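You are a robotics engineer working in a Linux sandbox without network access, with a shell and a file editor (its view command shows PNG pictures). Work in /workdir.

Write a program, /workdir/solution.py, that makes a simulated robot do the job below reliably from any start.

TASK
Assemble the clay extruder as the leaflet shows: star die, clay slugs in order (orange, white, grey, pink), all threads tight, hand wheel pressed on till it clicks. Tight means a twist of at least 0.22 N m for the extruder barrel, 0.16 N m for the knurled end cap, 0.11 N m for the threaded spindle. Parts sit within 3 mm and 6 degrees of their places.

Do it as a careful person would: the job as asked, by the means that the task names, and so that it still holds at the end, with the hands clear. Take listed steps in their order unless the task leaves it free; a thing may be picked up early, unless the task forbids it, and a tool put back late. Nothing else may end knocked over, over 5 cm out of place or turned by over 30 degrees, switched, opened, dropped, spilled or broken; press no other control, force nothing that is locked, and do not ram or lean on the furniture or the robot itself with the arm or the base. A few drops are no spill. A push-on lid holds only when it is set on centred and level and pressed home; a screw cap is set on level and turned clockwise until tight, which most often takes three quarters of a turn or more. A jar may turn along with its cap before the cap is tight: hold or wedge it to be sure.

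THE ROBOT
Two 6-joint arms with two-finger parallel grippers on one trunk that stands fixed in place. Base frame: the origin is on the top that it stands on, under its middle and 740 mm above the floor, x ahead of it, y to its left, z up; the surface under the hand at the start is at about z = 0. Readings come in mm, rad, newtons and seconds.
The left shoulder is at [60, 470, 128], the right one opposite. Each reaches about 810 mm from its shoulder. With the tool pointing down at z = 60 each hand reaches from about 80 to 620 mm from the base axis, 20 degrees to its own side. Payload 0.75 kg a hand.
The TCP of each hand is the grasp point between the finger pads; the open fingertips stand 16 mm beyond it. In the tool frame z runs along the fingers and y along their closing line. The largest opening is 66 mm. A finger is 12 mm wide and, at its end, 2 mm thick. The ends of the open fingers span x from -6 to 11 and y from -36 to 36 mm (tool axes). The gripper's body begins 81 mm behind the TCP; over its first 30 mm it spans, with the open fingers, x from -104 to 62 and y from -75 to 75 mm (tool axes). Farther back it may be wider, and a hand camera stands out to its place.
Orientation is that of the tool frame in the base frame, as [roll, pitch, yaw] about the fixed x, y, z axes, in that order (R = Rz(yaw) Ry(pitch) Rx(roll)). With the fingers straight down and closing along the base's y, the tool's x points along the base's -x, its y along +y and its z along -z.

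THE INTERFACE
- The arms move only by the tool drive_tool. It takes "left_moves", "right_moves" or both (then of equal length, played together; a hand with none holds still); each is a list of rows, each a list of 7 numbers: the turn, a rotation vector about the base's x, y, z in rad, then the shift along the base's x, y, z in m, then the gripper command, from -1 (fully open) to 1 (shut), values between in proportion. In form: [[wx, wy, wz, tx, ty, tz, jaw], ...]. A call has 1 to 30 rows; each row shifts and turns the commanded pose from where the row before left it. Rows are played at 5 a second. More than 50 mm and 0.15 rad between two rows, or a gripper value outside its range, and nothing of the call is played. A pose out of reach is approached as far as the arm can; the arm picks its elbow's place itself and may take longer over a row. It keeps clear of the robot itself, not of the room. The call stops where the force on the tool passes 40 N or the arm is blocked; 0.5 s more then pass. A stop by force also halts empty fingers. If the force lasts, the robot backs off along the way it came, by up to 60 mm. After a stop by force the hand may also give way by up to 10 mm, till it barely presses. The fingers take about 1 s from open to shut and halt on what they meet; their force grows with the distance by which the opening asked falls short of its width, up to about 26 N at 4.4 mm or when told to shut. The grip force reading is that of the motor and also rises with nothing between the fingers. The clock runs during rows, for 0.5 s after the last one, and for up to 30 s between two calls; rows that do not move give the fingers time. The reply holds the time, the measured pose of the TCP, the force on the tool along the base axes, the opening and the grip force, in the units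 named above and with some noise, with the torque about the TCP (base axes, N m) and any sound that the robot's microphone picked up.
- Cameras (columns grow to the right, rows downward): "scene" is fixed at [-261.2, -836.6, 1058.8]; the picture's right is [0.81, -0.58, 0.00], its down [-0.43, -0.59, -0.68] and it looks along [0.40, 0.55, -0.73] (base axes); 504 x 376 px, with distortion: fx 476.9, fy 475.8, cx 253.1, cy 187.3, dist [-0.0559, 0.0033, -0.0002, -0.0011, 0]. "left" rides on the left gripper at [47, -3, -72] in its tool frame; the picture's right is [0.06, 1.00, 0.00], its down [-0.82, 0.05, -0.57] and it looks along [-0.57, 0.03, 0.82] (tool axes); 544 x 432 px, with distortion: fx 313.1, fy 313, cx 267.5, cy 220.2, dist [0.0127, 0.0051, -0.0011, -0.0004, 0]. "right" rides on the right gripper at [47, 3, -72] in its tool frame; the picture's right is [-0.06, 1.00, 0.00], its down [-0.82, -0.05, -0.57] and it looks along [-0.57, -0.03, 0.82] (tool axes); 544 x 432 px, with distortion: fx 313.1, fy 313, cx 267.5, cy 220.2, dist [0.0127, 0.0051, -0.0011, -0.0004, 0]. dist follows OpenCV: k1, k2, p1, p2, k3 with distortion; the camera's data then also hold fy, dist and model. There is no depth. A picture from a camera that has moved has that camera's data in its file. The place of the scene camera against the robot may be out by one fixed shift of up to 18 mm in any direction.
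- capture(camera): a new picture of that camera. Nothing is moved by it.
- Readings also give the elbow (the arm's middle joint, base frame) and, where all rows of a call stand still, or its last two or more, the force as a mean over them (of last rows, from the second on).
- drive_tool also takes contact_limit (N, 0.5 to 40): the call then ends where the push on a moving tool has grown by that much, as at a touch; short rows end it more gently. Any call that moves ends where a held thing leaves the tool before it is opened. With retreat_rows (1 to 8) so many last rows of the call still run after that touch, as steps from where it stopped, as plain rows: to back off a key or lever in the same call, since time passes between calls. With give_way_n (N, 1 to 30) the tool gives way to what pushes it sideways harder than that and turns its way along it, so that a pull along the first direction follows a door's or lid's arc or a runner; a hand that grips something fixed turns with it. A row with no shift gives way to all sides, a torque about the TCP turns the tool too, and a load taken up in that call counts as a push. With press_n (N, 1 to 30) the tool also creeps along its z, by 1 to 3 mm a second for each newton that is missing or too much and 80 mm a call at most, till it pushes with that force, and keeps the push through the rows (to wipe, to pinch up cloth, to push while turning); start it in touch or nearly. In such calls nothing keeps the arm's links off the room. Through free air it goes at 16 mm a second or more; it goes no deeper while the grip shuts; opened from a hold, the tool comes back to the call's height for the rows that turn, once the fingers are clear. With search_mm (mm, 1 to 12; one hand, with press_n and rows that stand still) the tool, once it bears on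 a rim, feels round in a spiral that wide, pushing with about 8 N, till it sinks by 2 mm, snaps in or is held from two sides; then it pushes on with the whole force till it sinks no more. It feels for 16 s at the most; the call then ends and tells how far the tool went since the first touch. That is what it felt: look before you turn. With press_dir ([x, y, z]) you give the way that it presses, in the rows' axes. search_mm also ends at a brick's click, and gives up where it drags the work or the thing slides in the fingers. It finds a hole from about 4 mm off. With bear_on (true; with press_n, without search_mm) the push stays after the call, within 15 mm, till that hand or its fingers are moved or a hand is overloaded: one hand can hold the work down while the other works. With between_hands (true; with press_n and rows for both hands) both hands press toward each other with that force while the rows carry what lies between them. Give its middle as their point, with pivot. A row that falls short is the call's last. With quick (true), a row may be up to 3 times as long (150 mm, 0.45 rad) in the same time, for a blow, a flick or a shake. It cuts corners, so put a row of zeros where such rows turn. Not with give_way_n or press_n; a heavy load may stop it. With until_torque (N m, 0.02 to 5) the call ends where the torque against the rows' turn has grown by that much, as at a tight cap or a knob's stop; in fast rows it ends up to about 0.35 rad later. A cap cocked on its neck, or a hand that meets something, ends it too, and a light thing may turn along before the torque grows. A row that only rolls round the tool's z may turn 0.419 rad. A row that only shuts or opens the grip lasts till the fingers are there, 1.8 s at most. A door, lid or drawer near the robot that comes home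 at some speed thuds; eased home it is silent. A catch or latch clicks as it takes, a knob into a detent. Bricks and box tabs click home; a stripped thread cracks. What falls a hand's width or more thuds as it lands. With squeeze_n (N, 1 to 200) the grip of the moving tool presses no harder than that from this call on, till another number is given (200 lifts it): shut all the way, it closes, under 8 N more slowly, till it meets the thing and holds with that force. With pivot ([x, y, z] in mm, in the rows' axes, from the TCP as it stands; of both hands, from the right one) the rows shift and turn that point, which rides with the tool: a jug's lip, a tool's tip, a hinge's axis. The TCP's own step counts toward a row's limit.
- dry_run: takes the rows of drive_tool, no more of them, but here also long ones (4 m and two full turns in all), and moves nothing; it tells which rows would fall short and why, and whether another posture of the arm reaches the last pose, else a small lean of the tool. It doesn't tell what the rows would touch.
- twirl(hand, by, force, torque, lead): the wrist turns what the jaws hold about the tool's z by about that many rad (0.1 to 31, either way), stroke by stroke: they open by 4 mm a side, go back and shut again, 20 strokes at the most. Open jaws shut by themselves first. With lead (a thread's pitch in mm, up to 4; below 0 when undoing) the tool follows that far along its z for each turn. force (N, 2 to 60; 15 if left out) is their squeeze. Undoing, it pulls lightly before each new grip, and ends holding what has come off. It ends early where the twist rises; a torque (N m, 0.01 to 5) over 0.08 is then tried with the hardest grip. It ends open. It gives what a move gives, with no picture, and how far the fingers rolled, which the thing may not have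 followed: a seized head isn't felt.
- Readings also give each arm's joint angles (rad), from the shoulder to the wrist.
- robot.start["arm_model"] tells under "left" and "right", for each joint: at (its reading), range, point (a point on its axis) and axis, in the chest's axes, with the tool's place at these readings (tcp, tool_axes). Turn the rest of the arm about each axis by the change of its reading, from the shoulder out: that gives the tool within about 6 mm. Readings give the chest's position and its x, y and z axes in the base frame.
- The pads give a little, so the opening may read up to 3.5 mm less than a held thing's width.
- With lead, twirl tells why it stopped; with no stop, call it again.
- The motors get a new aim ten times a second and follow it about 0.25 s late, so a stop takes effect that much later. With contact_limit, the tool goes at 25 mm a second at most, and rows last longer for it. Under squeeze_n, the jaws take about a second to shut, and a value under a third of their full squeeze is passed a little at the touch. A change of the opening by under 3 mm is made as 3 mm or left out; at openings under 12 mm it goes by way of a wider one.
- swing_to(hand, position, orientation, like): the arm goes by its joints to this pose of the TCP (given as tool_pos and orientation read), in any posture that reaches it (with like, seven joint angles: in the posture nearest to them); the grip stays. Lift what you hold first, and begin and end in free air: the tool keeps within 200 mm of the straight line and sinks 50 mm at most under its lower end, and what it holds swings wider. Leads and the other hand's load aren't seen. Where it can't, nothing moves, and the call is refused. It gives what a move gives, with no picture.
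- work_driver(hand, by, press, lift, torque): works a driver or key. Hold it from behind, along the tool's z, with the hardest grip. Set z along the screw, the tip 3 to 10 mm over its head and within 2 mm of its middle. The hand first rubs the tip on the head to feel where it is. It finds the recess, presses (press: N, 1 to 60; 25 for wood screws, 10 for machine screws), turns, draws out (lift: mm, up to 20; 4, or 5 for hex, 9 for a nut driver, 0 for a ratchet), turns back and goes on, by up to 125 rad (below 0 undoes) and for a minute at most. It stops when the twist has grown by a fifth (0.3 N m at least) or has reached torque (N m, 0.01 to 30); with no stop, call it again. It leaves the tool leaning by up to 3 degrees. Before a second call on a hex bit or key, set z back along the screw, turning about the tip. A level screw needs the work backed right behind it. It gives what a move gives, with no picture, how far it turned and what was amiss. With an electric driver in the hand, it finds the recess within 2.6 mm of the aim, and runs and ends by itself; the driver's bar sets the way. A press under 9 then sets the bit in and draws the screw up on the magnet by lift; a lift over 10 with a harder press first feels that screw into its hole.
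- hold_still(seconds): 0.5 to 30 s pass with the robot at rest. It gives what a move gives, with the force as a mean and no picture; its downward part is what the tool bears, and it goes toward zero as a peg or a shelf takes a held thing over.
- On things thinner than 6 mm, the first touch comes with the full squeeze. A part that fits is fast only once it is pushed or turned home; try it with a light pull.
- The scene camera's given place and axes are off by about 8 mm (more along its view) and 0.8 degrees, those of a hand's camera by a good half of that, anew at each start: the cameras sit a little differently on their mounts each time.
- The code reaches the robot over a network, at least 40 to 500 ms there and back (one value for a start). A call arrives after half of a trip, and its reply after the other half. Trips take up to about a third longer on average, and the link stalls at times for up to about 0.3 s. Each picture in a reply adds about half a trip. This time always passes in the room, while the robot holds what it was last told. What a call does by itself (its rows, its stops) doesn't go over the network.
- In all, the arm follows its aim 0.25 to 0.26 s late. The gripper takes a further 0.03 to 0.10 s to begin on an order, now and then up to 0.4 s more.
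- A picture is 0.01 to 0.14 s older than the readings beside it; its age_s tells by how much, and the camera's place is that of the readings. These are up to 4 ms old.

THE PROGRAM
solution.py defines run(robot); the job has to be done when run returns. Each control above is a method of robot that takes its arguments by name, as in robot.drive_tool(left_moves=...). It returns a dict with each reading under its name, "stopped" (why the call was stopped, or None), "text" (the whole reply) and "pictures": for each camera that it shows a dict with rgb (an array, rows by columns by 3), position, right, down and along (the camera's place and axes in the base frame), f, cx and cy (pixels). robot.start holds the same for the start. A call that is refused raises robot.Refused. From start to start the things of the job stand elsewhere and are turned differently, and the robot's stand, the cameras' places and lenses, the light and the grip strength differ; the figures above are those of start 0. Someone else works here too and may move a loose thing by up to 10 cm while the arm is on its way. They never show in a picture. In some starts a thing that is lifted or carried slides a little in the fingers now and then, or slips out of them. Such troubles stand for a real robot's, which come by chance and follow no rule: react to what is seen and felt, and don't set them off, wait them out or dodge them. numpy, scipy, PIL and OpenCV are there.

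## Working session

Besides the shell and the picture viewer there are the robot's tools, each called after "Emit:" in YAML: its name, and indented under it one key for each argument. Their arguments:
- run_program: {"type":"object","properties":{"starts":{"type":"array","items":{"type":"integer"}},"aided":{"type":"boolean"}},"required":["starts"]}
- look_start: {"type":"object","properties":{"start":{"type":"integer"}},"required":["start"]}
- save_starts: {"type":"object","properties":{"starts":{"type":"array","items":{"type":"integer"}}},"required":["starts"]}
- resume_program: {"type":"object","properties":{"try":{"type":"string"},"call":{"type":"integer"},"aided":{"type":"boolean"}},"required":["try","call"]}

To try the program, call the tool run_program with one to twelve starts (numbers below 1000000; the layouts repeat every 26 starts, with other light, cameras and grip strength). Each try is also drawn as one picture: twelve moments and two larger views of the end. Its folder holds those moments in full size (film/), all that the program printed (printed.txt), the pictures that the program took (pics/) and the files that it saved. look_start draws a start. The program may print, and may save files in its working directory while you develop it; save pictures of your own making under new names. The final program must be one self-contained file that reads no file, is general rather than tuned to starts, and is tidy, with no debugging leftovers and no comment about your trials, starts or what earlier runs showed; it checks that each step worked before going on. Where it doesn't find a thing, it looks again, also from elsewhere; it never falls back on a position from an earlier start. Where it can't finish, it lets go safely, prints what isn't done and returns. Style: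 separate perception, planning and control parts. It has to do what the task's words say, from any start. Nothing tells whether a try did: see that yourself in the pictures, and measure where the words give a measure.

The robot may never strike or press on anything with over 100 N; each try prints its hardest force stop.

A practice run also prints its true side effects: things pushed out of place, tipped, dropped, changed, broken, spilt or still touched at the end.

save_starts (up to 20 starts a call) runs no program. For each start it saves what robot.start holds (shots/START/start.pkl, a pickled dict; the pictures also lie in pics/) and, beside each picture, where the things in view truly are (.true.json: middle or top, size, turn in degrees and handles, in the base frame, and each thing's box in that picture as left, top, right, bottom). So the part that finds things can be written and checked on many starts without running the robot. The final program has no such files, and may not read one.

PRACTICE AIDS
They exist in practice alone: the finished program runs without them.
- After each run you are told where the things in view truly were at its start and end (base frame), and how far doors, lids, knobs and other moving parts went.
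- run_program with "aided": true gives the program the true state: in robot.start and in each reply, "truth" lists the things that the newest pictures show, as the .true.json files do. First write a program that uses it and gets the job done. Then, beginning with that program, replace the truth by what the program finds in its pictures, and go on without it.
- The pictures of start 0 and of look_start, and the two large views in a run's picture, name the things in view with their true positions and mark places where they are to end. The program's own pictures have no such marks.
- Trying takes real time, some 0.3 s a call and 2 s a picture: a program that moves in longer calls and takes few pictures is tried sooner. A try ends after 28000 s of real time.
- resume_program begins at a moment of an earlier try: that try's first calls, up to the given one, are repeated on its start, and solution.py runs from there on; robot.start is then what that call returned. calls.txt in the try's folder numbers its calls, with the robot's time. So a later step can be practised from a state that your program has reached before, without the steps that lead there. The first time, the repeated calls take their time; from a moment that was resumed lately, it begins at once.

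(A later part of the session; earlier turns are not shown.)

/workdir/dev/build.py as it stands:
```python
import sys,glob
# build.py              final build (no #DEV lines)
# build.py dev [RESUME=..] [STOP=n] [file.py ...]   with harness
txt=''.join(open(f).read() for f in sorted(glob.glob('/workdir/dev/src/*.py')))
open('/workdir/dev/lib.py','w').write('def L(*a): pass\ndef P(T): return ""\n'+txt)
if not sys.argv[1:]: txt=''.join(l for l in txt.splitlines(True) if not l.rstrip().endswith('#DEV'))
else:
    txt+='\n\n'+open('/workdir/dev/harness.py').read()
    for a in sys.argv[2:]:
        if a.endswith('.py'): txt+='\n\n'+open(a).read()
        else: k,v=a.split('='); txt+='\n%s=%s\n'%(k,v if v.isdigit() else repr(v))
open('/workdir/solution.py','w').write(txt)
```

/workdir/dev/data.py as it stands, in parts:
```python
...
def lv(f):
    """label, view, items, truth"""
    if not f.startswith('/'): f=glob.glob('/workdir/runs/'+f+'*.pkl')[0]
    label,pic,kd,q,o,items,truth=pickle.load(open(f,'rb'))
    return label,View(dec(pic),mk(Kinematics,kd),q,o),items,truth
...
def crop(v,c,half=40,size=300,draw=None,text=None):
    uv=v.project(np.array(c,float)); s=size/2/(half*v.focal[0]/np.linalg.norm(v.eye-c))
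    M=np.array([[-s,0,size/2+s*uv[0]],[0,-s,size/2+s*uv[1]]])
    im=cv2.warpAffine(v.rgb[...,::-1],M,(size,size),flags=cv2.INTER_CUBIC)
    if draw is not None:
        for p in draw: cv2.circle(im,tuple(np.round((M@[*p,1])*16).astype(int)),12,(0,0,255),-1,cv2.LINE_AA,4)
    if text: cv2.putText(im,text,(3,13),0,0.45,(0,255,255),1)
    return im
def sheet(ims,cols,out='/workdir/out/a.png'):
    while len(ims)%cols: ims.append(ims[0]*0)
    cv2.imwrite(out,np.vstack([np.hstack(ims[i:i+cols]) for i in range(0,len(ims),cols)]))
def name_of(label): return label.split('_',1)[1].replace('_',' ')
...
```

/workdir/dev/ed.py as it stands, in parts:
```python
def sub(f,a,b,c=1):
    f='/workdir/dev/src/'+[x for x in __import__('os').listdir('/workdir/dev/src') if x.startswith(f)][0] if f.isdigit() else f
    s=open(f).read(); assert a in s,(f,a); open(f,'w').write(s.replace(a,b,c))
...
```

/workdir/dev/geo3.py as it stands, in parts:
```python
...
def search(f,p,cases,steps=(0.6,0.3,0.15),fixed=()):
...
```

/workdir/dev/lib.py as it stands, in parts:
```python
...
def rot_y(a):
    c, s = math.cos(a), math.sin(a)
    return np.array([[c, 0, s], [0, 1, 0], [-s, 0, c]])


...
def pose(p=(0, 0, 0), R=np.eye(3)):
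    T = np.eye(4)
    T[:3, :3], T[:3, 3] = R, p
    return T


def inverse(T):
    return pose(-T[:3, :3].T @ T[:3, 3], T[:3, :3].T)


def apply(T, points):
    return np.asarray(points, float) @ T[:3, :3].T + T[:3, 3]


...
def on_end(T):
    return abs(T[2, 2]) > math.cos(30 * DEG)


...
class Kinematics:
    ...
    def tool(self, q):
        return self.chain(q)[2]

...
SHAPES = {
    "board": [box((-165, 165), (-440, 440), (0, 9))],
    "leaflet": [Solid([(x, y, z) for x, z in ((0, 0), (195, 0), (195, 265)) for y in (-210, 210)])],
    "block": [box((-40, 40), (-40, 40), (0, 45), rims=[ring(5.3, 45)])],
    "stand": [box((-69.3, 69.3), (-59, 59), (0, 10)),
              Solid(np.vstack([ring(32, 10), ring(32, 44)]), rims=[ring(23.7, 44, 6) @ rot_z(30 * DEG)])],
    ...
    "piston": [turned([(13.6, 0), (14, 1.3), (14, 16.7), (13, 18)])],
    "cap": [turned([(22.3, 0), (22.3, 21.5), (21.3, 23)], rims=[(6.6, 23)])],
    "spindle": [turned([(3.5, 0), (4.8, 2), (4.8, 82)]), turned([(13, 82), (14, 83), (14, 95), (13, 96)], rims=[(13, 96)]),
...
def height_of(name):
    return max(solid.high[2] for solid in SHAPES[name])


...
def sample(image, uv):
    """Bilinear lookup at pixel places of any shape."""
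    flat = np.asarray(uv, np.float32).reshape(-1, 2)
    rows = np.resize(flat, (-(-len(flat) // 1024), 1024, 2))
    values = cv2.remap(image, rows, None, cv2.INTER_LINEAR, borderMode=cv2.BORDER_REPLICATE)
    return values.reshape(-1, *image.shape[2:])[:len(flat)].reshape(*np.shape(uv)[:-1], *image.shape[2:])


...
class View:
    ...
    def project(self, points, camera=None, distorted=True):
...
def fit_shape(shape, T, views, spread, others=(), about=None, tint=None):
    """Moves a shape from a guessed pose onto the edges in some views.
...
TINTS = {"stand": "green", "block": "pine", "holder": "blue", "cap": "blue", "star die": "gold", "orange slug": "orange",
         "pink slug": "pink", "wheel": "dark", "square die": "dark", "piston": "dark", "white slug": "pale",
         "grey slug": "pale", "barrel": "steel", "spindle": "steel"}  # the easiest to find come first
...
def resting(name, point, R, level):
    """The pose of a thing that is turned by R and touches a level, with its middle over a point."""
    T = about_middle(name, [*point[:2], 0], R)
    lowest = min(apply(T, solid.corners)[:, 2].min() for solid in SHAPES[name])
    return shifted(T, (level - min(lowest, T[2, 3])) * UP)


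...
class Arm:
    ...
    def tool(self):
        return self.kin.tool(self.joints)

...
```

```bash
cd /workdir/runs; python3 - <<'E'
import re,glob,numpy as np
num=r'[-\d.]+'
for d in sorted(glob.glob('04[59]_*')):
    L=open(d+'/log.txt').read().split('\n'); out=[]
    for i,l in enumerate(L):
        if l.startswith('hover'):
            name=l[6:].split(' right' if ' right [' in l else ' left')[0]; side='R' if ' right [' in l else 'L'
            pos=re.search(r'seen \[([^\]]*)\]',l).group(1).split()
        if l.startswith('  gripped'):
            m=re.search(r'held \[([^\]]*)\] tilt ('+num+')',l); h=list(map(float,m.group(1).split()))
            if float(m.group(2))>3 or side=='L': continue
            ins=[x for x in L[i+1:i+6] if x.startswith('  in hand')]
            if not ins: continue
            k=list(map(float,re.search(r'\[([^\]]*)\]',ins[-1]).group(1).split()))
            out.append('%s%+.1f'%(name[:3],k[2]-h[2]))
    print(d[:3],d[9:],' '.join(out[:20]))
E
grep -h "die in by" 04[59]_*/log.txt | awk '{printf "%.1f ",$4}'
```

```text
045 26 hol-0.6 sta-2.5 bar-2.9 ora-2.1 whi-0.9 gre-1.9 pin-2.5 pis+0.9 cap-1.3 spi-1.4 whe-1.0
045 27 cap-1.0 gre-2.2 hol-3.3 sta-1.6 bar-3.1 bar-0.6 bar-0.8 ora-2.4 whi-1.3 gre-0.9 pin-1.4 pis+0.7 cap-1.1 spi-1.1 whe-1.1
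045 28 sta-1.7 hol+0.1 hol+3.1 sta-2.1 bar-0.6 ora-4.2 ora-2.2 whi-1.7 gre-1.8 pin-1.5 pis-1.3 cap-1.1 spi-2.5 whe-0.7
045 30 hol-1.6 sta-1.7 bar-1.5 bar-2.2 bar-0.3 ora-0.6 whi-0.3 gre-0.9 pin-2.0 pis+0.8 cap-1.3 spi-2.3 whe-1.2
045 31 cap-2.2 hol-0.1 sta+0.3 bar-0.7 bar-0.2 ora-2.1 whi+0.0 gre-2.5 pin-0.9 pis-1.2 cap-1.2 spi-2.2 whe-1.4
045 32 hol-3.0 hol-0.6 sta-2.8 bar-0.8 ora-2.9 ora-1.5 whi+0.5 gre-3.5 pin-0.2 pis+1.3 cap-1.7 spi+0.2 whe-1.6
045 33 whi-0.1 hol-1.3 sta-1.9 sta-0.3 bar-0.2 bar-0.4 bar-0.3
045 34 hol-0.7 sta-3.1 bar-0.9 bar-0.4 bar-1.1 bar-0.7 bar+0.3 bar+0.1 bar+0.1 bar-0.1 bar-0.1 bar-0.5 bar-0.4 bar+0.5 bar-0.5 bar-0.2 bar-0.6 bar-1.1 bar-0.3 bar-0.6
045 35 pin+1.2 hol+0.4 sta+0.8 bar+0.7 ora+0.8 whi+1.1 gre-1.4 pin+0.8 pis+0.8 cap-2.2 spi-0.4 whe-0.9
045 36 hol-2.4 sta-3.7 sta-1.7 bar-1.4 ora+0.5 whi-0.9 gre-0.5 gre-1.4 pin-2.2 pis-1.1 cap-1.3 spi-1.8 whe-1.2
045 37 whi-0.4 hol-2.9 sta-2.2 bar-1.1 bar-0.8 ora-0.6 whi-0.7 gre-1.0 pin-1.0 pis-0.2 cap-2.5 spi-1.3 whe-0.8
045 38 gre-1.7 hol-1.9 sta-3.1 sta-2.4 bar+0.9 ora-2.1 whi-0.8 gre-2.7 pin-1.0 pin-0.2 pis-0.4 cap-1.3 spi-1.4 whe-1.8
049 29 pin-1.1 ora-2.3 hol-1.9 hol-0.6 sta-0.5 bar-1.4
049 39 hol-4.5 hol-1.5 sta-2.3 bar-0.6 ora-1.4 whi-1.2 gre-1.0 pin-1.7 pis+1.1 cap-1.1 spi-0.9 whe-1.0
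049 40 ora-1.9 hol-3.2 sta-3.8 sta-2.2 sta-3.0 sta-2.8 sta-2.5 sta-2.9 sta-3.9 sta-2.2 bar-1.8 bar-0.8 ora-0.6 whi+0.2 gre-1.9 pin-0.7 pis+0.4 cap-2.4 spi-0.7 whe-0.6
049 41 ora-0.6 pin-1.8 hol-0.5 sta-1.0 bar+1.1 ora-0.1 whi+1.3 gre-2.1 pin-3.8 pin+0.2 pis+0.9 cap+0.0 cap-0.5 cap+4.1 cap-1.1 cap-1.1 cap-0.8
049 42 ora-0.6 cap+0.0 hol-0.3 sta-3.4 sta-0.9 bar-2.5 ora-0.3 whi-0.4 gre-2.8 gre+0.0 pin-0.7 pis+0.9 cap-1.4 spi-1.0 whe+0.0
049 43 hol-0.5 sta-1.3 bar-1.5 bar-1.8 ora-1.0 whi-0.2 gre-2.8 gre-1.1 pin-2.5 pis-1.3 cap-3.6 cap-1.3 spi-1.0 whe+0.1
049 45 pis-0.1 hol-0.1 sta-0.8 bar-0.6 bar-0.8 ora-1.2 whi-0.2 gre-1.9 pin-0.4 pis-0.1 cap-0.1 spi-0.8 whe-1.6
049 48 whi+0.3 hol-1.1 sta-0.8 bar-0.8 bar+0.1 ora+0.5 whi-1.9 gre-3.0 gre+0.7 pin-0.5 pis-0.8 cap-2.7 spi-1.8 whe-0.7
049 49 pin-0.9 hol-0.6 sta-0.3 bar-0.6 bar-0.7 ora-1.8 whi+0.0 gre-2.4 pin+0.1 pis-0.1 cap-0.9 spi-2.2 whe-1.0
049 50 hol-1.6 sta+0.1 bar-1.6 bar-1.2 ora-1.2 whi-0.7 gre-1.4 pin-2.3 pin+0.3 pis+1.7 cap-1.1 spi-0.4 whe-0.2
049 51 cap-0.5 hol-2.5 hol-0.9 sta-4.0 bar-1.6 ora-4.4 ora-0.7 whi-0.4 gre-0.9 pin-2.2 pis-0.3 cap-0.4 spi-0.6 whe-0.9
049 60 hol-2.0 sta-3.7 bar-1.5 bar-0.1 ora-0.8 whi+1.1 gre-0.8 pin+0.4 pis+1.6 cap-0.7 spi-0.7 whe-0.8
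2.7 3.1 3.5 2.7 4.9 1.6 4.3 2.9 5.1 1.3 2.5 2.7 2.2 3.3 2.4 1.1 0.7 1.0 0.9 1.7 2.6 4.6 3.5 3.5 3.0 5.0 4.2 1.9 2.1 
```

```bash
cd /workdir/dev; ls ../runs/049_start41 | grep "hover_cap\|held_cap" | tr '\n' ' '; python3 - <<'E'
from data import *
ims=[]
fs=sorted(glob.glob('/workdir/runs/049_start41/v*hover_cap.pkl'))[:3]+sorted(glob.glob('/workdir/runs/049_start41/v*held_cap.pkl'))[:2]
for n in ('holder','piston','wheel'):
    fs+=[sorted(glob.glob('/workdir/runs/049_start%d/v*hover_%s.pkl'%(s,n)))[-1] for s in (39,40,42,43,45)]
for f in fs:
    l,v,items,t=lv(f); n=name_of(l)
    ims.append(crop(v,apply(items[0][1],[0,0,height_of(n)/2]),36,260,text=f[-32:-4]))
sheet(ims,5)
E
```

```text
v079_hover_cap.pkl v080_held_cap.pkl v082_hover_cap.pkl v083_held_cap.pkl v084_held_cap.pkl v086_held_cap.pkl v087_held_cap.pkl v088_held_cap.pkl v090_hover_cap.pkl v091_held_cap.pkl v092_held_cap.pkl v094_held_cap.pkl v095_hover_cap.pkl v096_held_cap.pkl v097_held_cap.pkl v099_held_cap.pkl v100_held_cap.pkl v101_held_cap.pkl v103_hover_cap.pkl v104_held_cap.pkl v105_held_cap.pkl v107_held_cap.pkl v108_held_cap.pkl v109_held_cap.pkl v111_hover_cap.pkl v112_held_cap.pkl v113_held_cap.pkl v115_held_cap.pkl v116_held_cap.pkl v117_held_cap.pkl 
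```

View /workdir/out/a.png

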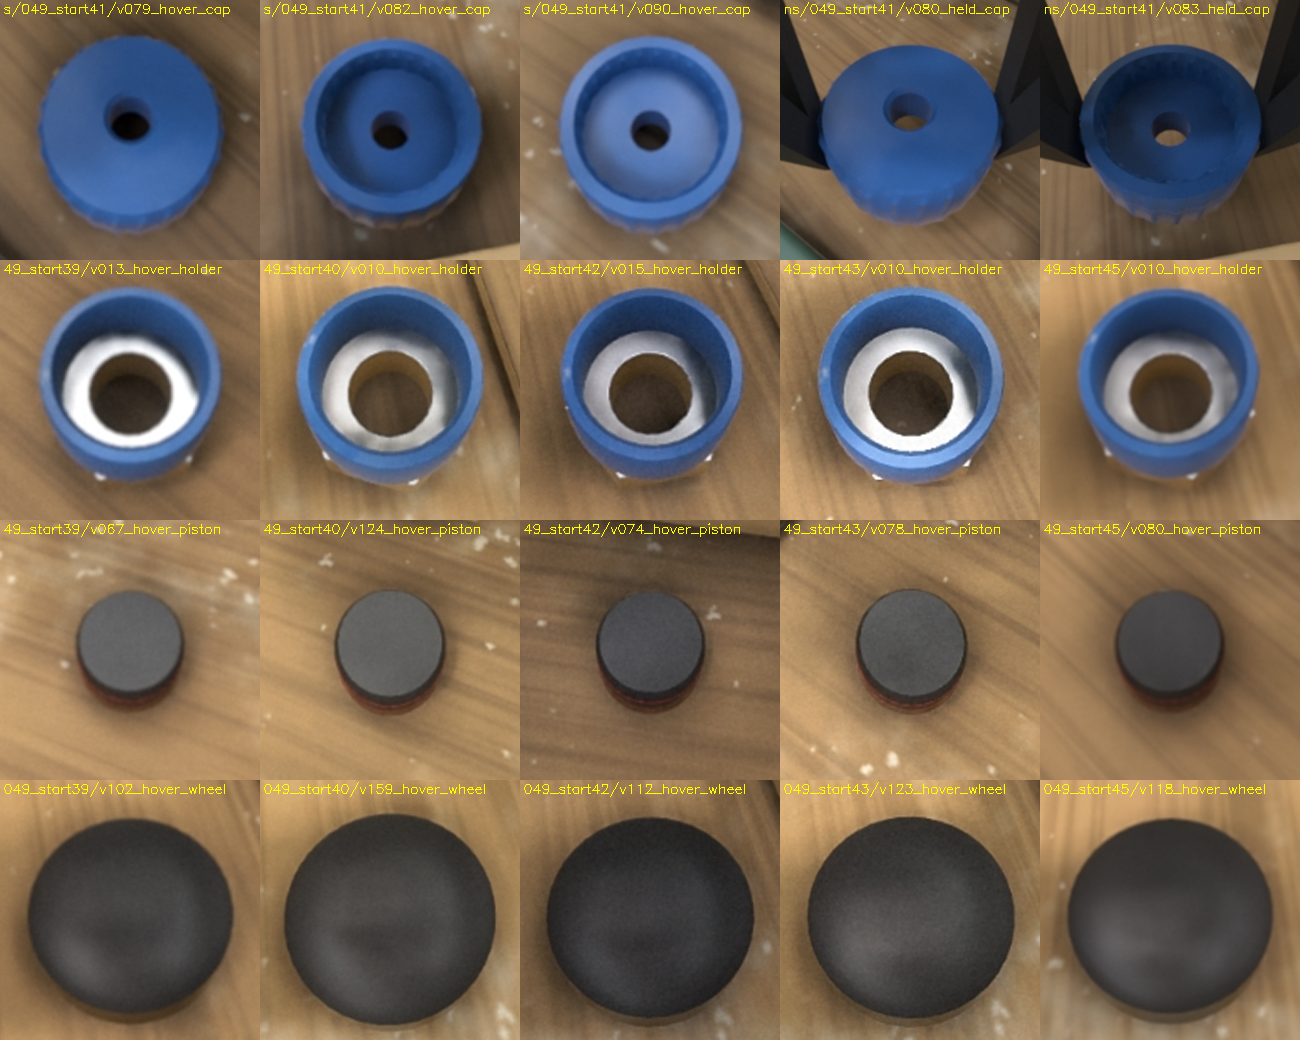

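```bash
cd /workdir/dev; sed -n '20,184p' src/10_geometry.py; cat q1.py q2.py tp.py td.py | cut -c1-220
```

```text
class Trouble(Exception):
    """A step did not work; the message tells what was seen or felt."""


# ======================================================================================
# Models: geometry
# ======================================================================================

DEG = np.pi / 180
UP = np.array([0.0, 0.0, 1.0])


def rot_y(a):
    c, s = math.cos(a), math.sin(a)
    return np.array([[c, 0, s], [0, 1, 0], [-s, 0, c]])


def rot_z(a):
    c, s = math.cos(a), math.sin(a)
    return np.array([[c, -s, 0], [s, c, 0], [0, 0, 1]])


def rot_vec(w):
    return cv2.Rodrigues(np.asarray(w, float))[0]


def vec_rot(R):
    return Rotation.from_matrix(R).as_rotvec()


def pose(p=(0, 0, 0), R=np.eye(3)):
    T = np.eye(4)
    T[:3, :3], T[:3, 3] = R, p
    return T


def inverse(T):
    return pose(-T[:3, :3].T @ T[:3, 3], T[:3, :3].T)


def apply(T, points):
    return np.asarray(points, float) @ T[:3, :3].T + T[:3, 3]


def shifted(T, by):
    return pose(T[:3, 3] + by, T[:3, :3])


def unit(v):
    return v / np.maximum(np.linalg.norm(v, axis=-1, keepdims=True), 1e-9)


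def angle_between(a, b):
    return math.acos(max(-1.0, min(1.0, a @ b / math.sqrt((a @ a) * (b @ b)))))


def wrap(a, period=2 * np.pi):
    return (a + period / 2) % period - period / 2


def turn_onto(a, b):
    """The smallest rotation that takes direction a to direction b."""
    axis = np.cross(a, b)
    if np.linalg.norm(axis) < 1e-6:
        axis = np.cross(a, [0.6, 0.8, 0.0])
    return rot_vec(unit(axis) * angle_between(a, b))


def between(a, b, step):
    """Poses along the straight way from a (left out) to b, about step mm apart."""
    shift, turn = b[:3, 3] - a[:3, 3], vec_rot(b[:3, :3] @ a[:3, :3].T)
    count = 1 + int(max(np.linalg.norm(shift), 150 * np.linalg.norm(turn)) / step)
    return [pose(a[:3, 3] + t * shift, rot_vec(t * turn) @ a[:3, :3]) for t in np.arange(1, count + 1) / count]


def spun(T, angle, about):
    """A pose turned about the upright through a point."""
    return pose(about, rot_z(angle)) @ shifted(T, -np.asarray(about))


def yaw_of(T):
    return float(np.arctan2(T[1, 0], T[0, 0]))


def tilt_of(T):
    return angle_between(T[:3, 2], UP)


def on_end(T):
    return abs(T[2, 2]) > math.cos(30 * DEG)


def pointing_down(yaw, lean=0.0):
    """Tool axes with the camera looking towards yaw and the fingers leaning that way."""
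    return rot_z(yaw) @ rot_y(np.pi - lean)



def ring(radius, z, sides=48):
    """Corners of a regular polygon about the z axis, the first of them on x."""
    turn = np.arange(sides) * 2 * np.pi / sides
    return np.c_[radius * np.cos(turn), radius * np.sin(turn), np.full(sides, z)]


def edge_pieces(a, b, normal, other_normal):
    """Cuts an edge into short pieces: rows of middle, extent and its two faces' normals."""
    count = int(np.linalg.norm(b - a) / 2.5) + 1
    middles = a + (np.arange(count)[:, None] + 0.5) / count * (b - a)
    return np.c_[middles, np.tile(np.r_[(b - a) / count, normal, other_normal], (count, 1))]


class Solid:
    """A convex body, with the rims of any holes in its ends and any bands round its side."""

    def __init__(self, corners, rims=(), bands=()):
        self.corners = np.asarray(corners, float)
        self.low, self.high = self.corners.min(0), self.corners.max(0)
        hull = ConvexHull(self.corners)
        self.planes = np.unique(hull.equations.round(5), axis=0)
        normals, edges = hull.equations[:, :3], []
        for face, (triangle, neighbours) in enumerate(zip(hull.simplices, hull.neighbors)):
            for k, other in enumerate(neighbours):
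                if other > face and normals[face] @ normals[other] < 0.9999:
                    edges.append(edge_pieces(*self.corners[np.delete(triangle, k)], normals[face], normals[other]))
        for rim in rims:
            normal = UP * np.sign(rim[0, 2] - self.corners[:, 2].mean())
            edges += [edge_pieces(a, b, normal, normal) for a, b in zip(rim, np.roll(rim, 1, axis=0))]
        for band in bands:
            edges += [edge_pieces(a, b, *[unit((a + b) * [1, 1, 0])] * 2) for a, b in zip(band, np.roll(band, 1, axis=0))]
        self.edges = np.vstack(edges)

    def outline(self, eye):
        """The pieces of edge that show from a place: rows of middle, extent and, on the border, a way outwards."""
        middle, extent, normal, other = np.split(self.edges, 4, axis=1)
        facing, other_facing = (((eye - middle) * n).sum(1) > 0 for n in (normal, other))
        bend, border = (normal * other).sum(1), facing != other_facing
        shown = border | (facing & ((bend < 0.6) | (bend > 0.9999)))
        return np.c_[middle, extent, (normal + other) * border[:, None]][shown]

    def distance(self, points):
        """How far points lie outside (at least)."""
        return (points @ self.planes[:, :3].T + self.planes[:, 3]).max(-1)

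    def hides(self, points, eye):
        """Which points lie in or behind this body, seen from a place."""
        at_eye = self.planes[:, :3] @ eye + self.planes[:, 3] + 0.2
        at_point = points @ self.planes[:, :3].T + self.planes[:, 3] + 0.2
        crossing = at_eye / np.where(at_eye == at_point, 1e-9, at_eye - at_point)
        enters = np.where(at_point < at_eye, crossing, 0).max(1)
        leaves = np.where(at_point > at_eye, crossing, 1).min(1)
        return enters < np.minimum(leaves, 1)


def turned(profile, rims=(), bands=()):
    """A body of revolution; its profile, rims and bands are (radius, height) pairs."""
    profile, rims, bands = ([ring(*circle) for circle in circles] for circles in (profile, rims, bands))
    return Solid(np.vstack(profile), rims, bands)


def cylinder(radius, low, high):
    return turned([(radius, low), (radius, high)])


def box(x_range, y_range, z_range, rims=()):
    return Solid(list(itertools.product(x_range, y_range, z_range)), rims)
import dataclasses
def run(robot):
    PARTS['star die']=dataclasses.replace(PARTS['star die'],tips=4.5)
    robot=Spy(robot); job=dev_job(Assembly(robot)); arm=job.fitter; sc=job.scene; n='star die'
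    job.fetch(n)
    for e in ((0,0),(0,1.2),(0,-1.2),(1.2,0),(-1.2,0),(0,2.2),(0,-2.2),(2.2,0),(-2.2,0)):
        place=job.aim(arm,'holder',[rot_z(s) for s in SPINS])
        if not held_squarely(n,arm.held):
            job.set_down(arm); job.fetch(n); place=job.aim(arm,'holder',[rot_z(s) for s in SPINS])
        tool=place@inverse(arm.held); p2=shifted(place,tool[:3,:3]@[*e,0])
        job.lower(arm,p2,1.0)
        def st(tag): L('==',e,tag,np.round(tool[:3,:3].T@(arm.carried-place)[:3,3]*[1,1,-1],1),'tilt %.1f'%np.degrees(tilt_of(arm.carried)),rd(arm),tr(job,n),tr(job,'holder'))
        st('over')
        arm.press(2); st('pressed')
        job.check_hold(arm); st('seen')
        arm.turn(0.2,0.05,rest=2,press_n=2); st('turned')
        job.check_hold(arm); st('seen')
        arm.glide(shifted(arm.tool,25*UP))
_dev_job=dev_job
def dev_job(job):
    global RESUME,STOP
    t=job.robot.start['time_s']
    RESUME,STOP,lost=min({744.4:('045_start28/s09',10,'piston'),750:('045_start38/s09',10,'piston'),1073.7:('045_start33/s05',6,None)}.items(),key=lambda kv:abs(kv[0]-t)+(99 if kv[0]==750 and abs(t-744.4)<.3 else 0))[1]
    job=_dev_job(job)
    if lost:
        job.scene.remove(lost)
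        for a in job.arms.values():
            if a is job.fitter: a.take(job.robot.start); a.set_jaw(a.opening); a.lead=np.zeros(6)
    return job
# offline plan test on saved scenes
import sys,glob; sys.path.insert(0,'/workdir/dev')
from data import *
def simulate(sc,kins,verbose=True):
    fit=kins['right']; K=list(kins.values()); o=[]
    def relay(n):
        g=plan_relay(sc,K,fit,n); del sc.poses[n]
        for att in ('standing','lying','as held'):
            p=plan_place(sc,g.kin,n,g.held,fit,att)
            if p is not None: break
        sc.poses[n]=p; o.append('%s:%s%d%s'%(n.split()[0],'RL'[g.kin.mirror<0],np.degrees(angle_between(g.held[:3,2],-UP))+.5,att[0]))
    try:
        for i in range(16):
            st=sc.poses['stand'][:3,3]
            if can_build(sc,fit,st): break
            goal,way=plan_slide(sc,fit); sc.reserved=np.c_[np.linspace(st,goal,8)[:,:2],np.full(8,95)]
            if way: relay(way[0])
            else:
                k,t,w=plan_push(sc,K,goal); sc.move('stand',shifted(sc.poses['stand'],w)); o.append('PUSH %s %d R%d'%('RL'[k.mirror<0],np.linalg.norm(w),fit.bearing(goal)[1]))
        sc.reserved=np.array([[*sc.poses['stand'][:2,3],95]]); o.append('|')
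        for n in PARTS:
            if n not in sc.poses: sc.mount(n); continue
            for i in range(5):
                g=ready_grasp(sc,fit,n)
                if g: break
                relay(n)
            else: o.append('LOOP '+n)
            del sc.poses[n]; base=PARTS[n].base; held=hold_from_above(n)
            p=plan_release(sc,fit,n,held,[pose(sc.top(base),rot_z(s)) for s in SPINS],[base])
            if p is None: o.append('NOPLACE '+n)
            else: plan_side_look(sc,fit,p@inverse(held),np.vstack([hand_spheres(PARTS[n].width),load_spheres(n,held)]))
            if n in ('star die','piston',*SLUGS): plan_peek(sc,fit,sc.top(base),hand_spheres(opening_for(n)))
            sc.mount(n)
            if n=='barrel' and n not in sc.ends_known:
                sc.ends_known[n]=-UP; sc.remove(n); h=upended(n,held); o.append('(')
                sc.poses[n]=[p for p in (plan_place(sc,fit,n,h,fit,a) for a in ('standing','lying','as held')) if p is not None][0]
                for i in range(5):
                    if ready_grasp(sc,fit,n): break
                    relay(n)
                o.append(')'); sc.mount(n)
    except Trouble as t: o.append('TROUBLE %s'%t)
    return ' '.join(o)
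def one(f):
    import td
    if not os.path.exists(f[:-4]+'.sc2'):
        V,sc,truth=td.setup(f); sc.ends_known={}; find_things(sc,V,sc.loose()); sc.clutter=find_clutter(sc,V); sc.fits=[]
        pickle.dump((sc.__dict__,td.check(sc,truth,sc.loose())),open(f[:-4]+'.sc2','wb'))
    d,chk=pickle.load(open(f[:-4]+'.sc2','rb')); sc=Scene(); sc.__dict__.update(d)
    start=pickle.load(open(f,'rb'))[0]; kins={k:Kinematics(k,start) for k in SIDES}
    t0=time.time(); out=simulate(sc,kins)
    return '%s %s %s'%(f[14:-16],chk,out)
if __name__=='__main__':
    from multiprocessing import Pool
    fs={}
    for f in sorted(glob.glob('/workdir/runs/*/w001_survey.pkl')): fs[int(f.split('start')[1].split('/')[0])%26]=f
    with Pool(2) as p:
        for r in p.imap(one,[fs[k] for k in ([int(a) for a in sys.argv[1:]] or sorted(fs))]): print(r,flush=True)
from data import *
from multiprocessing import Pool
cv2.setNumThreads(1)
def check(sc,truth,names):
    names=[n for n in names if n in truth]
    d={n:sc.middle(n)-truth[n]['centre'] for n in names if n in sc.poses}
    sh=np.median(list(d.values()),0)*[1,1,0]; o=[]
    for n in names:
        if n not in d: o.append(n+' MISSING'); continue
        e=d[n]-sh; t=np.degrees(tilt_of(sc.poses[n])); tt=truth[n]['tilt']; bad=np.linalg.norm(e)>9 or min(abs(t-tt),abs(180-t-tt))>6
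        if bad or sc.quality.get(n,1)<LOW: o.append('%s%s q%.2f %s'%('!!' if bad else '',n,sc.quality.get(n,0),'%s t%d/%d'%(np.round(e),t,tt) if bad else ''))
    return '; '.join(o)
LOW=0.4
def setup(f):
    V,k,sc,truth=lw(f)
    G=float(os.environ.get('GAIN',1))
    if G!=1: V=[View(dict(rgb=np.clip(v.rgb*G,0,255).astype(np.uint8),f=v.focal[0],fy=v.focal[1],cx=v.middle[0]+.5,cy=v.middle[1]+.5,dist=v.dist),v.kin,v.read_joints,v.opening) for v in V]
    if f.endswith('survey.pkl'): sc.poses['board']=find_board(sc.specks,V)
    if 'leaflet' not in sc.poses:
        l=find_leaflet(V)
        if l is not None: sc.poses['leaflet']=l
    sc.quality={}; sc.fits=[]
    return V,sc,truth
def rivals(sc,truth):
    o={}
    for n,T,q in sc.fits:
        m=apply(T,[0,0,height_of(n)/2]); near=min(truth,key=lambda k:np.linalg.norm(m-truth[k]['centre'])); d=np.linalg.norm(m-truth[near]['centre'])
        if (d>20 or TINTS.get(near)!=TINTS[n]) and q>0.35: o[n]=max(o.get(n,(0,)),(round(q,2),near if d<40 else str(np.round(m))))
    return ' RIVALS '+' '.join('%s %s %s,'%(n,*v) for n,v in o.items()) if o else ''
def one(f):
    V,sc,truth=setup(f); t1=time.time(); names=sc.loose()
    for n in names:
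        if n!='stand' or not sc.assembled: sc.poses.pop(n,None)
    find_things(sc,V,names); t2=time.time(); sc.clutter=find_clutter(sc,V)
    pickle.dump(sc.__dict__,open(f[:-4]+'.sc','wb'))
    return '%s %.0fs %s %s c%d'%(f[14:].split('_s')[0]+'_'+f.split('start')[1][:-4].replace('_again','').replace('_survey',''),t2-t1,check(sc,truth,names)+rivals(sc,truth),np.abs(np.diff(sc.__dict__.get('lights',[0,0])))
if __name__=='__main__':
    fs=[f for a in sys.argv[1:] for f in sorted(glob.glob('/workdir/runs/'+a+'*.pkl')) if 'near' not in f and '/w0' in f or '/w1' in f and 'near' not in f]
    with Pool(2) as p:
        for r in p.imap(one,fs): print(r,flush=True)
```

```bash
cd /workdir/dev; cp -r src src_ctx10a; grep -l "TRUTH MOVED \(holder\|piston\|wheel\|cap\)" ../runs/*/log.txt | wc -l; grep -H "TRUTH MOVED \(holder\|piston\|wheel\|cap\)" ../runs/*/log.txt | sed 's/..\/runs\///' | cut -c1-150 | tail -40; python3 - <<'E'
from data import *
ims=[]
for s in (39,40,42,43,45):
    fs=sorted(glob.glob('/workdir/runs/049_start%d/v*held_piston.pkl'%s))
    for f in fs[:1]+fs[-1:]:
        l,v,items,t=lv(f); n=name_of(l)
        ims.append(crop(v,apply(items[0][1],[0,0,height_of(n)/2]),25,260,text=f[-32:-4]))
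sheet(ims,5)
E
```

```text
31
036_start0/log.txt:  TRUTH MOVED piston [301.0, -147.0, 164.0] 5 -> [301.0, -148.0, 136.0] 0 calls 762 763
039_start10/log.txt:  TRUTH MOVED piston [298.0, -122.0, 166.0] 0 -> [297.0, -122.0, 136.0] 0 calls 464 465
039_start12/log.txt:  TRUTH MOVED piston [316.0, -112.0, 165.0] 1 -> [316.0, -111.0, 136.0] 0 calls 511 512
040_start13/log.txt:  TRUTH MOVED piston [276.0, -131.0, 165.0] 0 -> [277.0, -132.0, 136.0] 0 calls 456 457
040_start15/log.txt:  TRUTH MOVED piston [290.0, -138.0, 167.0] 0 -> [290.0, -138.0, 136.0] 0 calls 446 447
040_start16/log.txt:  TRUTH MOVED piston [306.0, -144.0, 167.0] 0 -> [306.0, -143.0, 136.0] 0 calls 453 454
040_start18/log.txt:  TRUTH MOVED holder [287.0, 82.0, 27.0] 0 -> [277.0, 2.0, 27.0] 0 calls 69 70
040_start18/log.txt:  TRUTH MOVED holder [277.0, 2.0, 27.0] 0 -> [275.0, -13.0, 27.0] 0 calls 70 71
040_start18/log.txt:  TRUTH MOVED piston [303.0, -154.0, 166.0] 1 -> [304.0, -154.0, 136.0] 0 calls 411 412
040_start20/log.txt:  TRUTH MOVED piston [335.0, -135.0, 167.0] 1 -> [336.0, -135.0, 136.0] 0 calls 399 400
040_start21/log.txt:  TRUTH MOVED piston [289.0, -123.0, 166.0] 1 -> [290.0, -123.0, 136.0] 0 calls 540 541
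040_start3/log.txt:  TRUTH MOVED holder [250.0, 4.0, 27.0] 0 -> [254.0, 72.0, 27.0] 0 calls 105 106
040_start3/log.txt:  TRUTH MOVED piston [318.0, -163.0, 165.0] 0 -> [319.0, -164.0, 136.0] 0 calls 498 499
045_start26/log.txt:  TRUTH MOVED piston [300.0, -147.0, 167.0] 1 -> [301.0, -147.0, 136.0] 0 calls 344 345
045_start27/log.txt:  TRUTH MOVED piston [283.0, -103.0, 165.0] 1 -> [283.0, -103.0, 136.0] 0 calls 409 410
045_start30/log.txt:  TRUTH MOVED holder [196.0, 39.0, 27.0] 0 -> [224.0, -3.0, 27.0] 0 calls 66 67
045_start30/log.txt:  TRUTH MOVED piston [271.0, -116.0, 166.0] 1 -> [271.0, -115.0, 136.0] 0 calls 414 415
045_start31/log.txt:  TRUTH MOVED piston [333.0, -146.0, 165.0] 1 -> [333.0, -146.0, 136.0] 0 calls 416 417
045_start32/log.txt:  TRUTH MOVED piston [281.0, -113.0, 167.0] 1 -> [281.0, -112.0, 136.0] 0 calls 500 501
045_start35/log.txt:  TRUTH MOVED piston [320.0, -137.0, 165.0] 1 -> [319.0, -136.0, 136.0] 0 calls 331 332
045_start36/log.txt:  TRUTH MOVED piston [279.0, -133.0, 166.0] 1 -> [281.0, -133.0, 136.0] 0 calls 645 646
045_start37/log.txt:  TRUTH MOVED piston [299.0, -156.0, 165.0] 1 -> [300.0, -157.0, 136.0] 0 calls 404 405
046_start28/log.txt:  TRUTH MOVED piston [275.0, -99.0, 160.0] 0 -> [275.0, -99.0, 136.0] 0 calls 439 440
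047_start38/log.txt:  TRUTH MOVED piston [314.0, -122.0, 160.0] 1 -> [314.0, -122.0, 136.0] 0 calls 402 403
049_start39/log.txt:  TRUTH MOVED piston [355.0, -324.0, 18.0] 0 -> [263.0, -361.0, 18.0] 0 calls 103 104
049_start39/log.txt:  TRUTH MOVED piston [275.0, -131.0, 162.0] 1 -> [275.0, -130.0, 136.0] 0 calls 325 326
049_start40/log.txt:  TRUTH MOVED piston [281.0, -138.0, 162.0] 1 -> [281.0, -138.0, 136.0] 0 calls 696 697
049_start41/log.txt:  TRUTH MOVED holder [253.0, 19.0, 27.0] 0 -> [293.0, 69.0, 27.0] 0 calls 101 102
049_start41/log.txt:  TRUTH MOVED piston [291.0, -138.0, 162.0] 2 -> [291.0, -139.0, 136.0] 0 calls 384 385
049_start42/log.txt:  TRUTH MOVED piston [299.0, -153.0, 161.0] 2 -> [299.0, -153.0, 136.0] 0 calls 412 413
049_start43/log.txt:  TRUTH MOVED piston [309.0, -158.0, 164.0] 1 -> [308.0, -157.0, 136.0] 0 calls 398 399
049_start45/log.txt:  TRUTH MOVED piston [268.0, -94.0, 162.0] 0 -> [268.0, -94.0, 136.0] 0 calls 411 412
049_start48/log.txt:  TRUTH MOVED piston [286.0, -154.0, 164.0] 1 -> [286.0, -154.0, 136.0] 0 calls 551 552
049_start49/log.txt:  TRUTH MOVED piston [357.0, -151.0, 162.0] 0 -> [356.0, -151.0, 136.0] 0 calls 398 399
049_start49/log.txt:  TRUTH MOVED cap [361.0, 133.0, 21.0] 0 -> [270.0, 130.0, 21.0] 0 calls 403 404
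049_start50/log.txt:  TRUTH MOVED piston [356.0, -157.0, 159.0] 1 -> [357.0, -157.0, 136.0] 0 calls 395 396
049_start51/log.txt:  TRUTH MOVED cap [350.0, -125.0, 21.0] 0 -> [402.0, -128.0, 21.0] 0 calls 35 36
049_start51/log.txt:  TRUTH MOVED piston [276.0, -106.0, 161.0] 0 -> [276.0, -105.0, 136.0] 0 calls 449 450
049_start60/log.txt:  TRUTH MOVED piston [227.0, -99.0, 160.0] 1 -> [227.0, -99.0, 136.0] 0 calls 381 382
```

View /workdir/out/a.png

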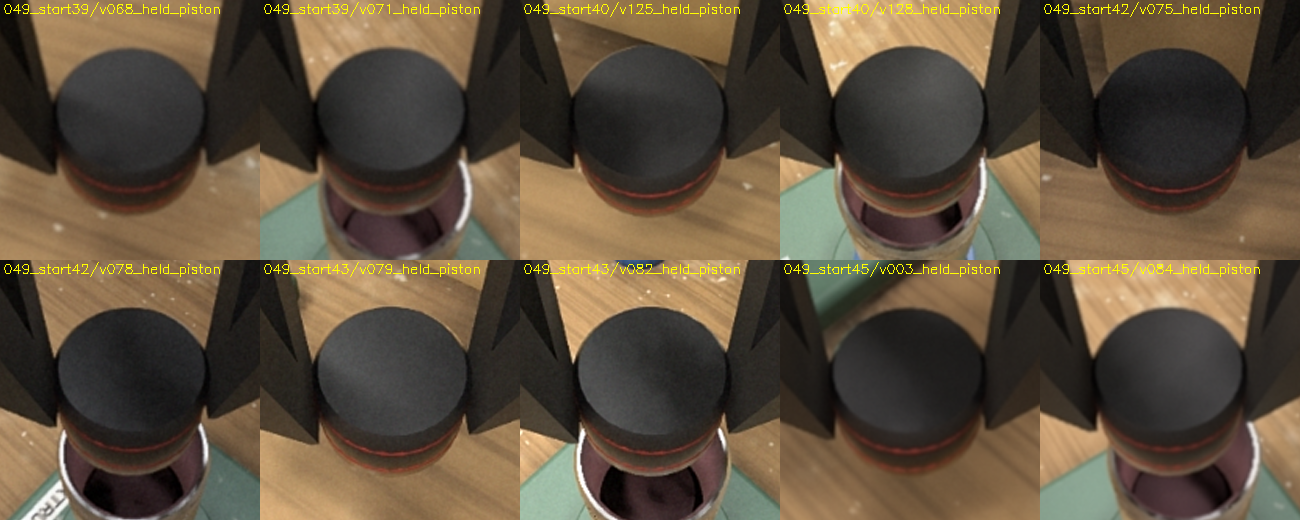

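```bash
cd /workdir/dev; python3 - <<'E'
from data import *
for s in (39,40,42,43,45):
    f=sorted(glob.glob('/workdir/runs/049_start%d/v*held_piston.pkl'%s))[0]
    l,v,items,t=lv(f); T=items[0][1]
    e=apply(inverse(T),v.eye); a=math.atan2(e[1],e[0]); zs=np.arange(0,18.1,1.0)
    pts=np.array([[[14*math.cos(a+d),14*math.sin(a+d),z] for d in np.linspace(-.5,.5,9)] for z in zs])
    c=sample(v.rgb.astype(np.float32),v.project(apply(T,pts))).mean(1)
    print(s,np.round(np.log((c[:,0]+3)/(c[:,1]+3)),1))
E
grep -H "TRUTH MOVED \(stand\|block\)" ../runs/*/log.txt | sed 's/..\/runs\///' | cut -c1-150 | tail; grep -c . ../runs/049_start29/printed.txt; grep -h "left the tool" ../runs/04*/log.txt | wc -l;  grep -h "slipped out" ../runs/04*/log.txt | sed 's/.* the \([a-z]*\( slug\| die\)\?\) slipped.*/\1/' | sort | uniq -c
```

```text
39 [0.2 0.2 0.3 0.4 0.5 0.6 0.5 0.4 0.3 0.3 0.3 0.5 0.6 0.6 0.5 0.3 0.2 0.1 0.1]
40 [0.2 0.2 0.3 0.4 0.5 0.5 0.5 0.4 0.3 0.2 0.2 0.3 0.5 0.6 0.6 0.5 0.2 0.1 0.1]
42 [0.2 0.2 0.3 0.4 0.5 0.6 0.5 0.3 0.2 0.2 0.2 0.3 0.6 0.6 0.6 0.3 0.1 0.1 0.1]
43 [0.2 0.2 0.3 0.4 0.5 0.5 0.4 0.3 0.2 0.2 0.2 0.3 0.6 0.6 0.5 0.3 0.2 0.1 0.1]
45 [0.3 0.3 0.4 0.5 0.6 0.5 0.4 0.3 0.3 0.3 0.4 0.6 0.7 0.6 0.4 0.2 0.2 0.1 0.1]
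049_start51/log.txt:  TRUTH MOVED stand [367.0, 21.0, 31.0] 0 -> [358.0, 8.0, 31.0] 0 calls 107 108
049_start51/log.txt:  TRUTH MOVED stand [358.0, 8.0, 31.0] 0 -> [344.0, -13.0, 31.0] 0 calls 108 109
049_start51/log.txt:  TRUTH MOVED stand [344.0, -13.0, 31.0] 0 -> [329.0, -35.0, 31.0] 0 calls 109 110
049_start51/log.txt:  TRUTH MOVED stand [329.0, -35.0, 31.0] 0 -> [312.0, -58.0, 31.0] 0 calls 110 111
049_start51/log.txt:  TRUTH MOVED stand [312.0, -58.0, 31.0] 0 -> [295.0, -81.0, 31.0] 0 calls 111 112
049_start51/log.txt:  TRUTH MOVED stand [295.0, -81.0, 31.0] 0 -> [277.0, -104.0, 31.0] 0 calls 112 113
049_start60/log.txt:  TRUTH MOVED stand [297.0, -7.0, 31.0] 0 -> [281.0, -31.0, 31.0] 0 calls 57 58
049_start60/log.txt:  TRUTH MOVED stand [281.0, -31.0, 31.0] 0 -> [266.0, -52.0, 31.0] 0 calls 58 59
049_start60/log.txt:  TRUTH MOVED stand [266.0, -52.0, 31.0] 0 -> [246.0, -76.0, 31.0] 0 calls 59 60
049_start60/log.txt:  TRUTH MOVED stand [246.0, -76.0, 31.0] 0 -> [227.0, -98.0, 31.0] 0 calls 60 61
6
21
      6 barrel
      4 cap
      1 holder
      1 orange slug
      1 spindle
      3 star die
      1 wheel
      1 white slug
```

```bash
cd /workdir/dev; cat ed.py; python3 - <<'E'
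from ed import *
sub('30','rims=[(6.6, 23)])]','rims=[(6.6, 23), (17.8, 0)])]')
E
python3 build.py dev >/dev/null; cat > c1.py <<'E'
from data import *
from multiprocessing import Pool
def one(f):
    l,v,items,t=lv(f); n=name_of(l); T=items[0][1]
    if not on_end(T): return None
    m=apply(T,[0,0,height_of(n)/2]); lev=T[2,3]
    o=[]
    for R in (np.eye(3),rot_y(np.pi)):
        G=resting(n,m,R,lev); T2,s=fit_shape(SHAPES[n],G,[v],(4,4,.5,0,0,0),(),pose(m),TINTS[n]); o.append(s)
    return n,t[n]['tilt'] if t and n in t else -1,o,f
fs=[f for n in sys.argv[1:] for f in sorted(glob.glob('/workdir/runs/04[059]*/v*hover_%s.pkl'%n))]
with Pool(2) as p: rs=[r for r in p.map(one,fs) if r]
for n in sys.argv[1:]:
    for up in (True,False):
        x=np.array([r[2] for r in rs if r[0]==n and (r[1]<90)==up])
        if len(x): print(n,up,len(x),'right',x[:,0].min(),np.median(x[:,0]),'upended',np.median(x[:,1]),x[:,1].max(),'ratio',np.percentile(x[:,1]/x[:,0],[0,10,50,90,100]))
E
python3 c1.py cap holder wheel
```

```text
def sub(f,a,b,c=1):
    f='/workdir/dev/src/'+[x for x in __import__('os').listdir('/workdir/dev/src') if x.startswith(f)][0] if f.isdigit() else f
    s=open(f).read(); assert a in s,(f,a); open(f,'w').write(s.replace(a,b,c))
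def cut(f,a,b,new):
    """replace from a up to (not including) b"""
    f='/workdir/dev/src/'+[x for x in __import__('os').listdir('/workdir/dev/src') if x.startswith(f)][0] if f.isdigit() else f
    s=open(f).read(); i=s.index(a); j=s.index(b,i+1) if b else len(s); open(f,'w').write(s[:i]+new+s[j:])
cap True 44 right 0.705744839395536 0.7873534375814202 upended 0.55578411665438 0.6471813726966552 ratio [0.59 0.63 0.71 0.78 0.81]
cap False 5 right 0.6696965747665585 0.6835577404568797 upended 0.7595904876549613 0.7722994447642565 ratio [1.06 1.08 1.11 1.14 1.15]
holder True 69 right 0.05917070637945988 1.0322229500692803 upended 0.5180638470306689 1.1412418978843837 ratio [0.38 0.42 0.52 0.61 1.06]
wheel True 55 right 0.9867886119207518 1.1669179661152054 upended 0.4887059735218532 0.9779822272221349 ratio [0.35 0.38 0.42 0.48 0.87]
```

```bash
cd /workdir/dev; python3 - <<'E'
from data import *
import re
for d in sorted(glob.glob('/workdir/runs/04[59]_*')):
    L_=[l for l in open(d+'/log.txt') if 'die in by' in l]
    pk=sorted(glob.glob(d+'/v*peek_star_die.pkl'))
    if not L_ or not pk: continue
    fs=[f for f in sorted(glob.glob(d+'/v*held_star_die.pkl')) if f<pk[0]]
    l,v,items,t=lv(fs[-1]); T=items[0][1]; c=apply(T,[0,0,4.5]); held=inverse(v.tool)@T
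    z=float(re.search(r'tool \[([^\]]*)\]',L_[-1]).group(1).split()[2])
    hv=[f for f in sorted(glob.glob(d+'/v*hover_star_die.pkl')) if f<pk[0]][-1]; l,v2,it2,t2=lv(hv)
    T2,s=fit_shape(SHAPES['star die'],it2[0][1],[v2],(2,2,4,0,0,0))
    print(d[14:],'held z %.1f'%held[2,3],'carried-truth z %.1f'%(c[2]-t['star die']['centre'][2]),'contact tool z %.1f'%z,'true in by %.1f'%(72-(t['star die']['centre'][2]-4.5-(v.tool[2,3]-z))),'hover free z %.1f'%(T2[2,3]+4.5-t2['star die']['centre'][2]),np.round(T2[:2,3]))
E
```

```text
045_start26 held z 18.8 carried-truth z 0.1 contact tool z 88.7 true in by 2.2 hover free z -0.7 [189.  -1.]
045_start27 held z 20.3 carried-truth z 0.1 contact tool z 88.5 true in by 3.8 hover free z 0.4 [214.  25.]
045_start28 held z 18.6 carried-truth z 0.2 contact tool z 87.9 true in by 2.8 hover free z -0.5 [ 271. -259.]
045_start30 held z 18.3 carried-truth z -0.5 contact tool z 87.5 true in by 2.4 hover free z -1.9 [188.  21.]
045_start31 held z 20.9 carried-truth z 0.7 contact tool z 89.2 true in by 4.4 hover free z -2.0 [169.  -2.]
045_start32 held z 18.3 carried-truth z 0.4 contact tool z 88.4 true in by 2.3 hover free z -1.0 [170.  39.]
045_start33 held z 19.6 carried-truth z -0.9 contact tool z 86.7 true in by 3.9 hover free z -2.5 [ 410. -380.]
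045_start34 held z 18.8 carried-truth z -0.7 contact tool z 87.8 true in by 2.3 hover free z -0.4 [158.  85.]
045_start35 held z 20.8 carried-truth z -1.2 contact tool z 87.2 true in by 4.4 hover free z -2.8 [189.   1.]
045_start36 held z 18.4 carried-truth z 0.0 contact tool z 88.4 true in by 2.0 hover free z -0.8 [ 310. -301.]
045_start37 held z 19.2 carried-truth z -1.3 contact tool z 87.3 true in by 2.6 hover free z -1.6 [217.  67.]
045_start38 held z 17.8 carried-truth z 0.2 contact tool z 87.9 true in by 2.1 hover free z -0.0 [170. -41.]
049_start29 held z 18.4 carried-truth z -0.9 contact tool z 87.1 true in by 2.4 hover free z -2.0 [248.   2.]
049_start39 held z 18.6 carried-truth z 0.2 contact tool z 88.2 true in by 2.6 hover free z -0.5 [159.   9.]
049_start40 held z 17.5 carried-truth z -0.3 contact tool z 87.8 true in by 1.5 hover free z -0.2 [170. -39.]
049_start41 held z 18.4 carried-truth z -0.4 contact tool z 87.8 true in by 2.2 hover free z -0.5 [251.  20.]
049_start42 held z 19.7 carried-truth z -0.9 contact tool z 87.1 true in by 3.7 hover free z -1.3 [ 429. -179.]
049_start43 held z 19.3 carried-truth z 0.2 contact tool z 87.8 true in by 3.7 hover free z -3.0 [170.  63.]
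049_start45 held z 19.6 carried-truth z -0.2 contact tool z 88.1 true in by 3.3 hover free z -1.8 [146. -60.]
049_start48 held z 19.1 carried-truth z 0.3 contact tool z 88.0 true in by 3.3 hover free z -3.4 [138.  27.]
049_start49 held z 21.5 carried-truth z 0.0 contact tool z 88.4 true in by 5.1 hover free z -2.2 [148.  -0.]
049_start50 held z 20.2 carried-truth z -0.5 contact tool z 88.0 true in by 3.7 hover free z -0.6 [205.  90.]
049_start51 held z 17.6 carried-truth z -0.5 contact tool z 87.7 true in by 1.3 hover free z -1.6 [290.  60.]
049_start60 held z 17.9 carried-truth z -0.7 contact tool z 87.8 true in by 1.4 hover free z -0.1 [158.  85.]
```

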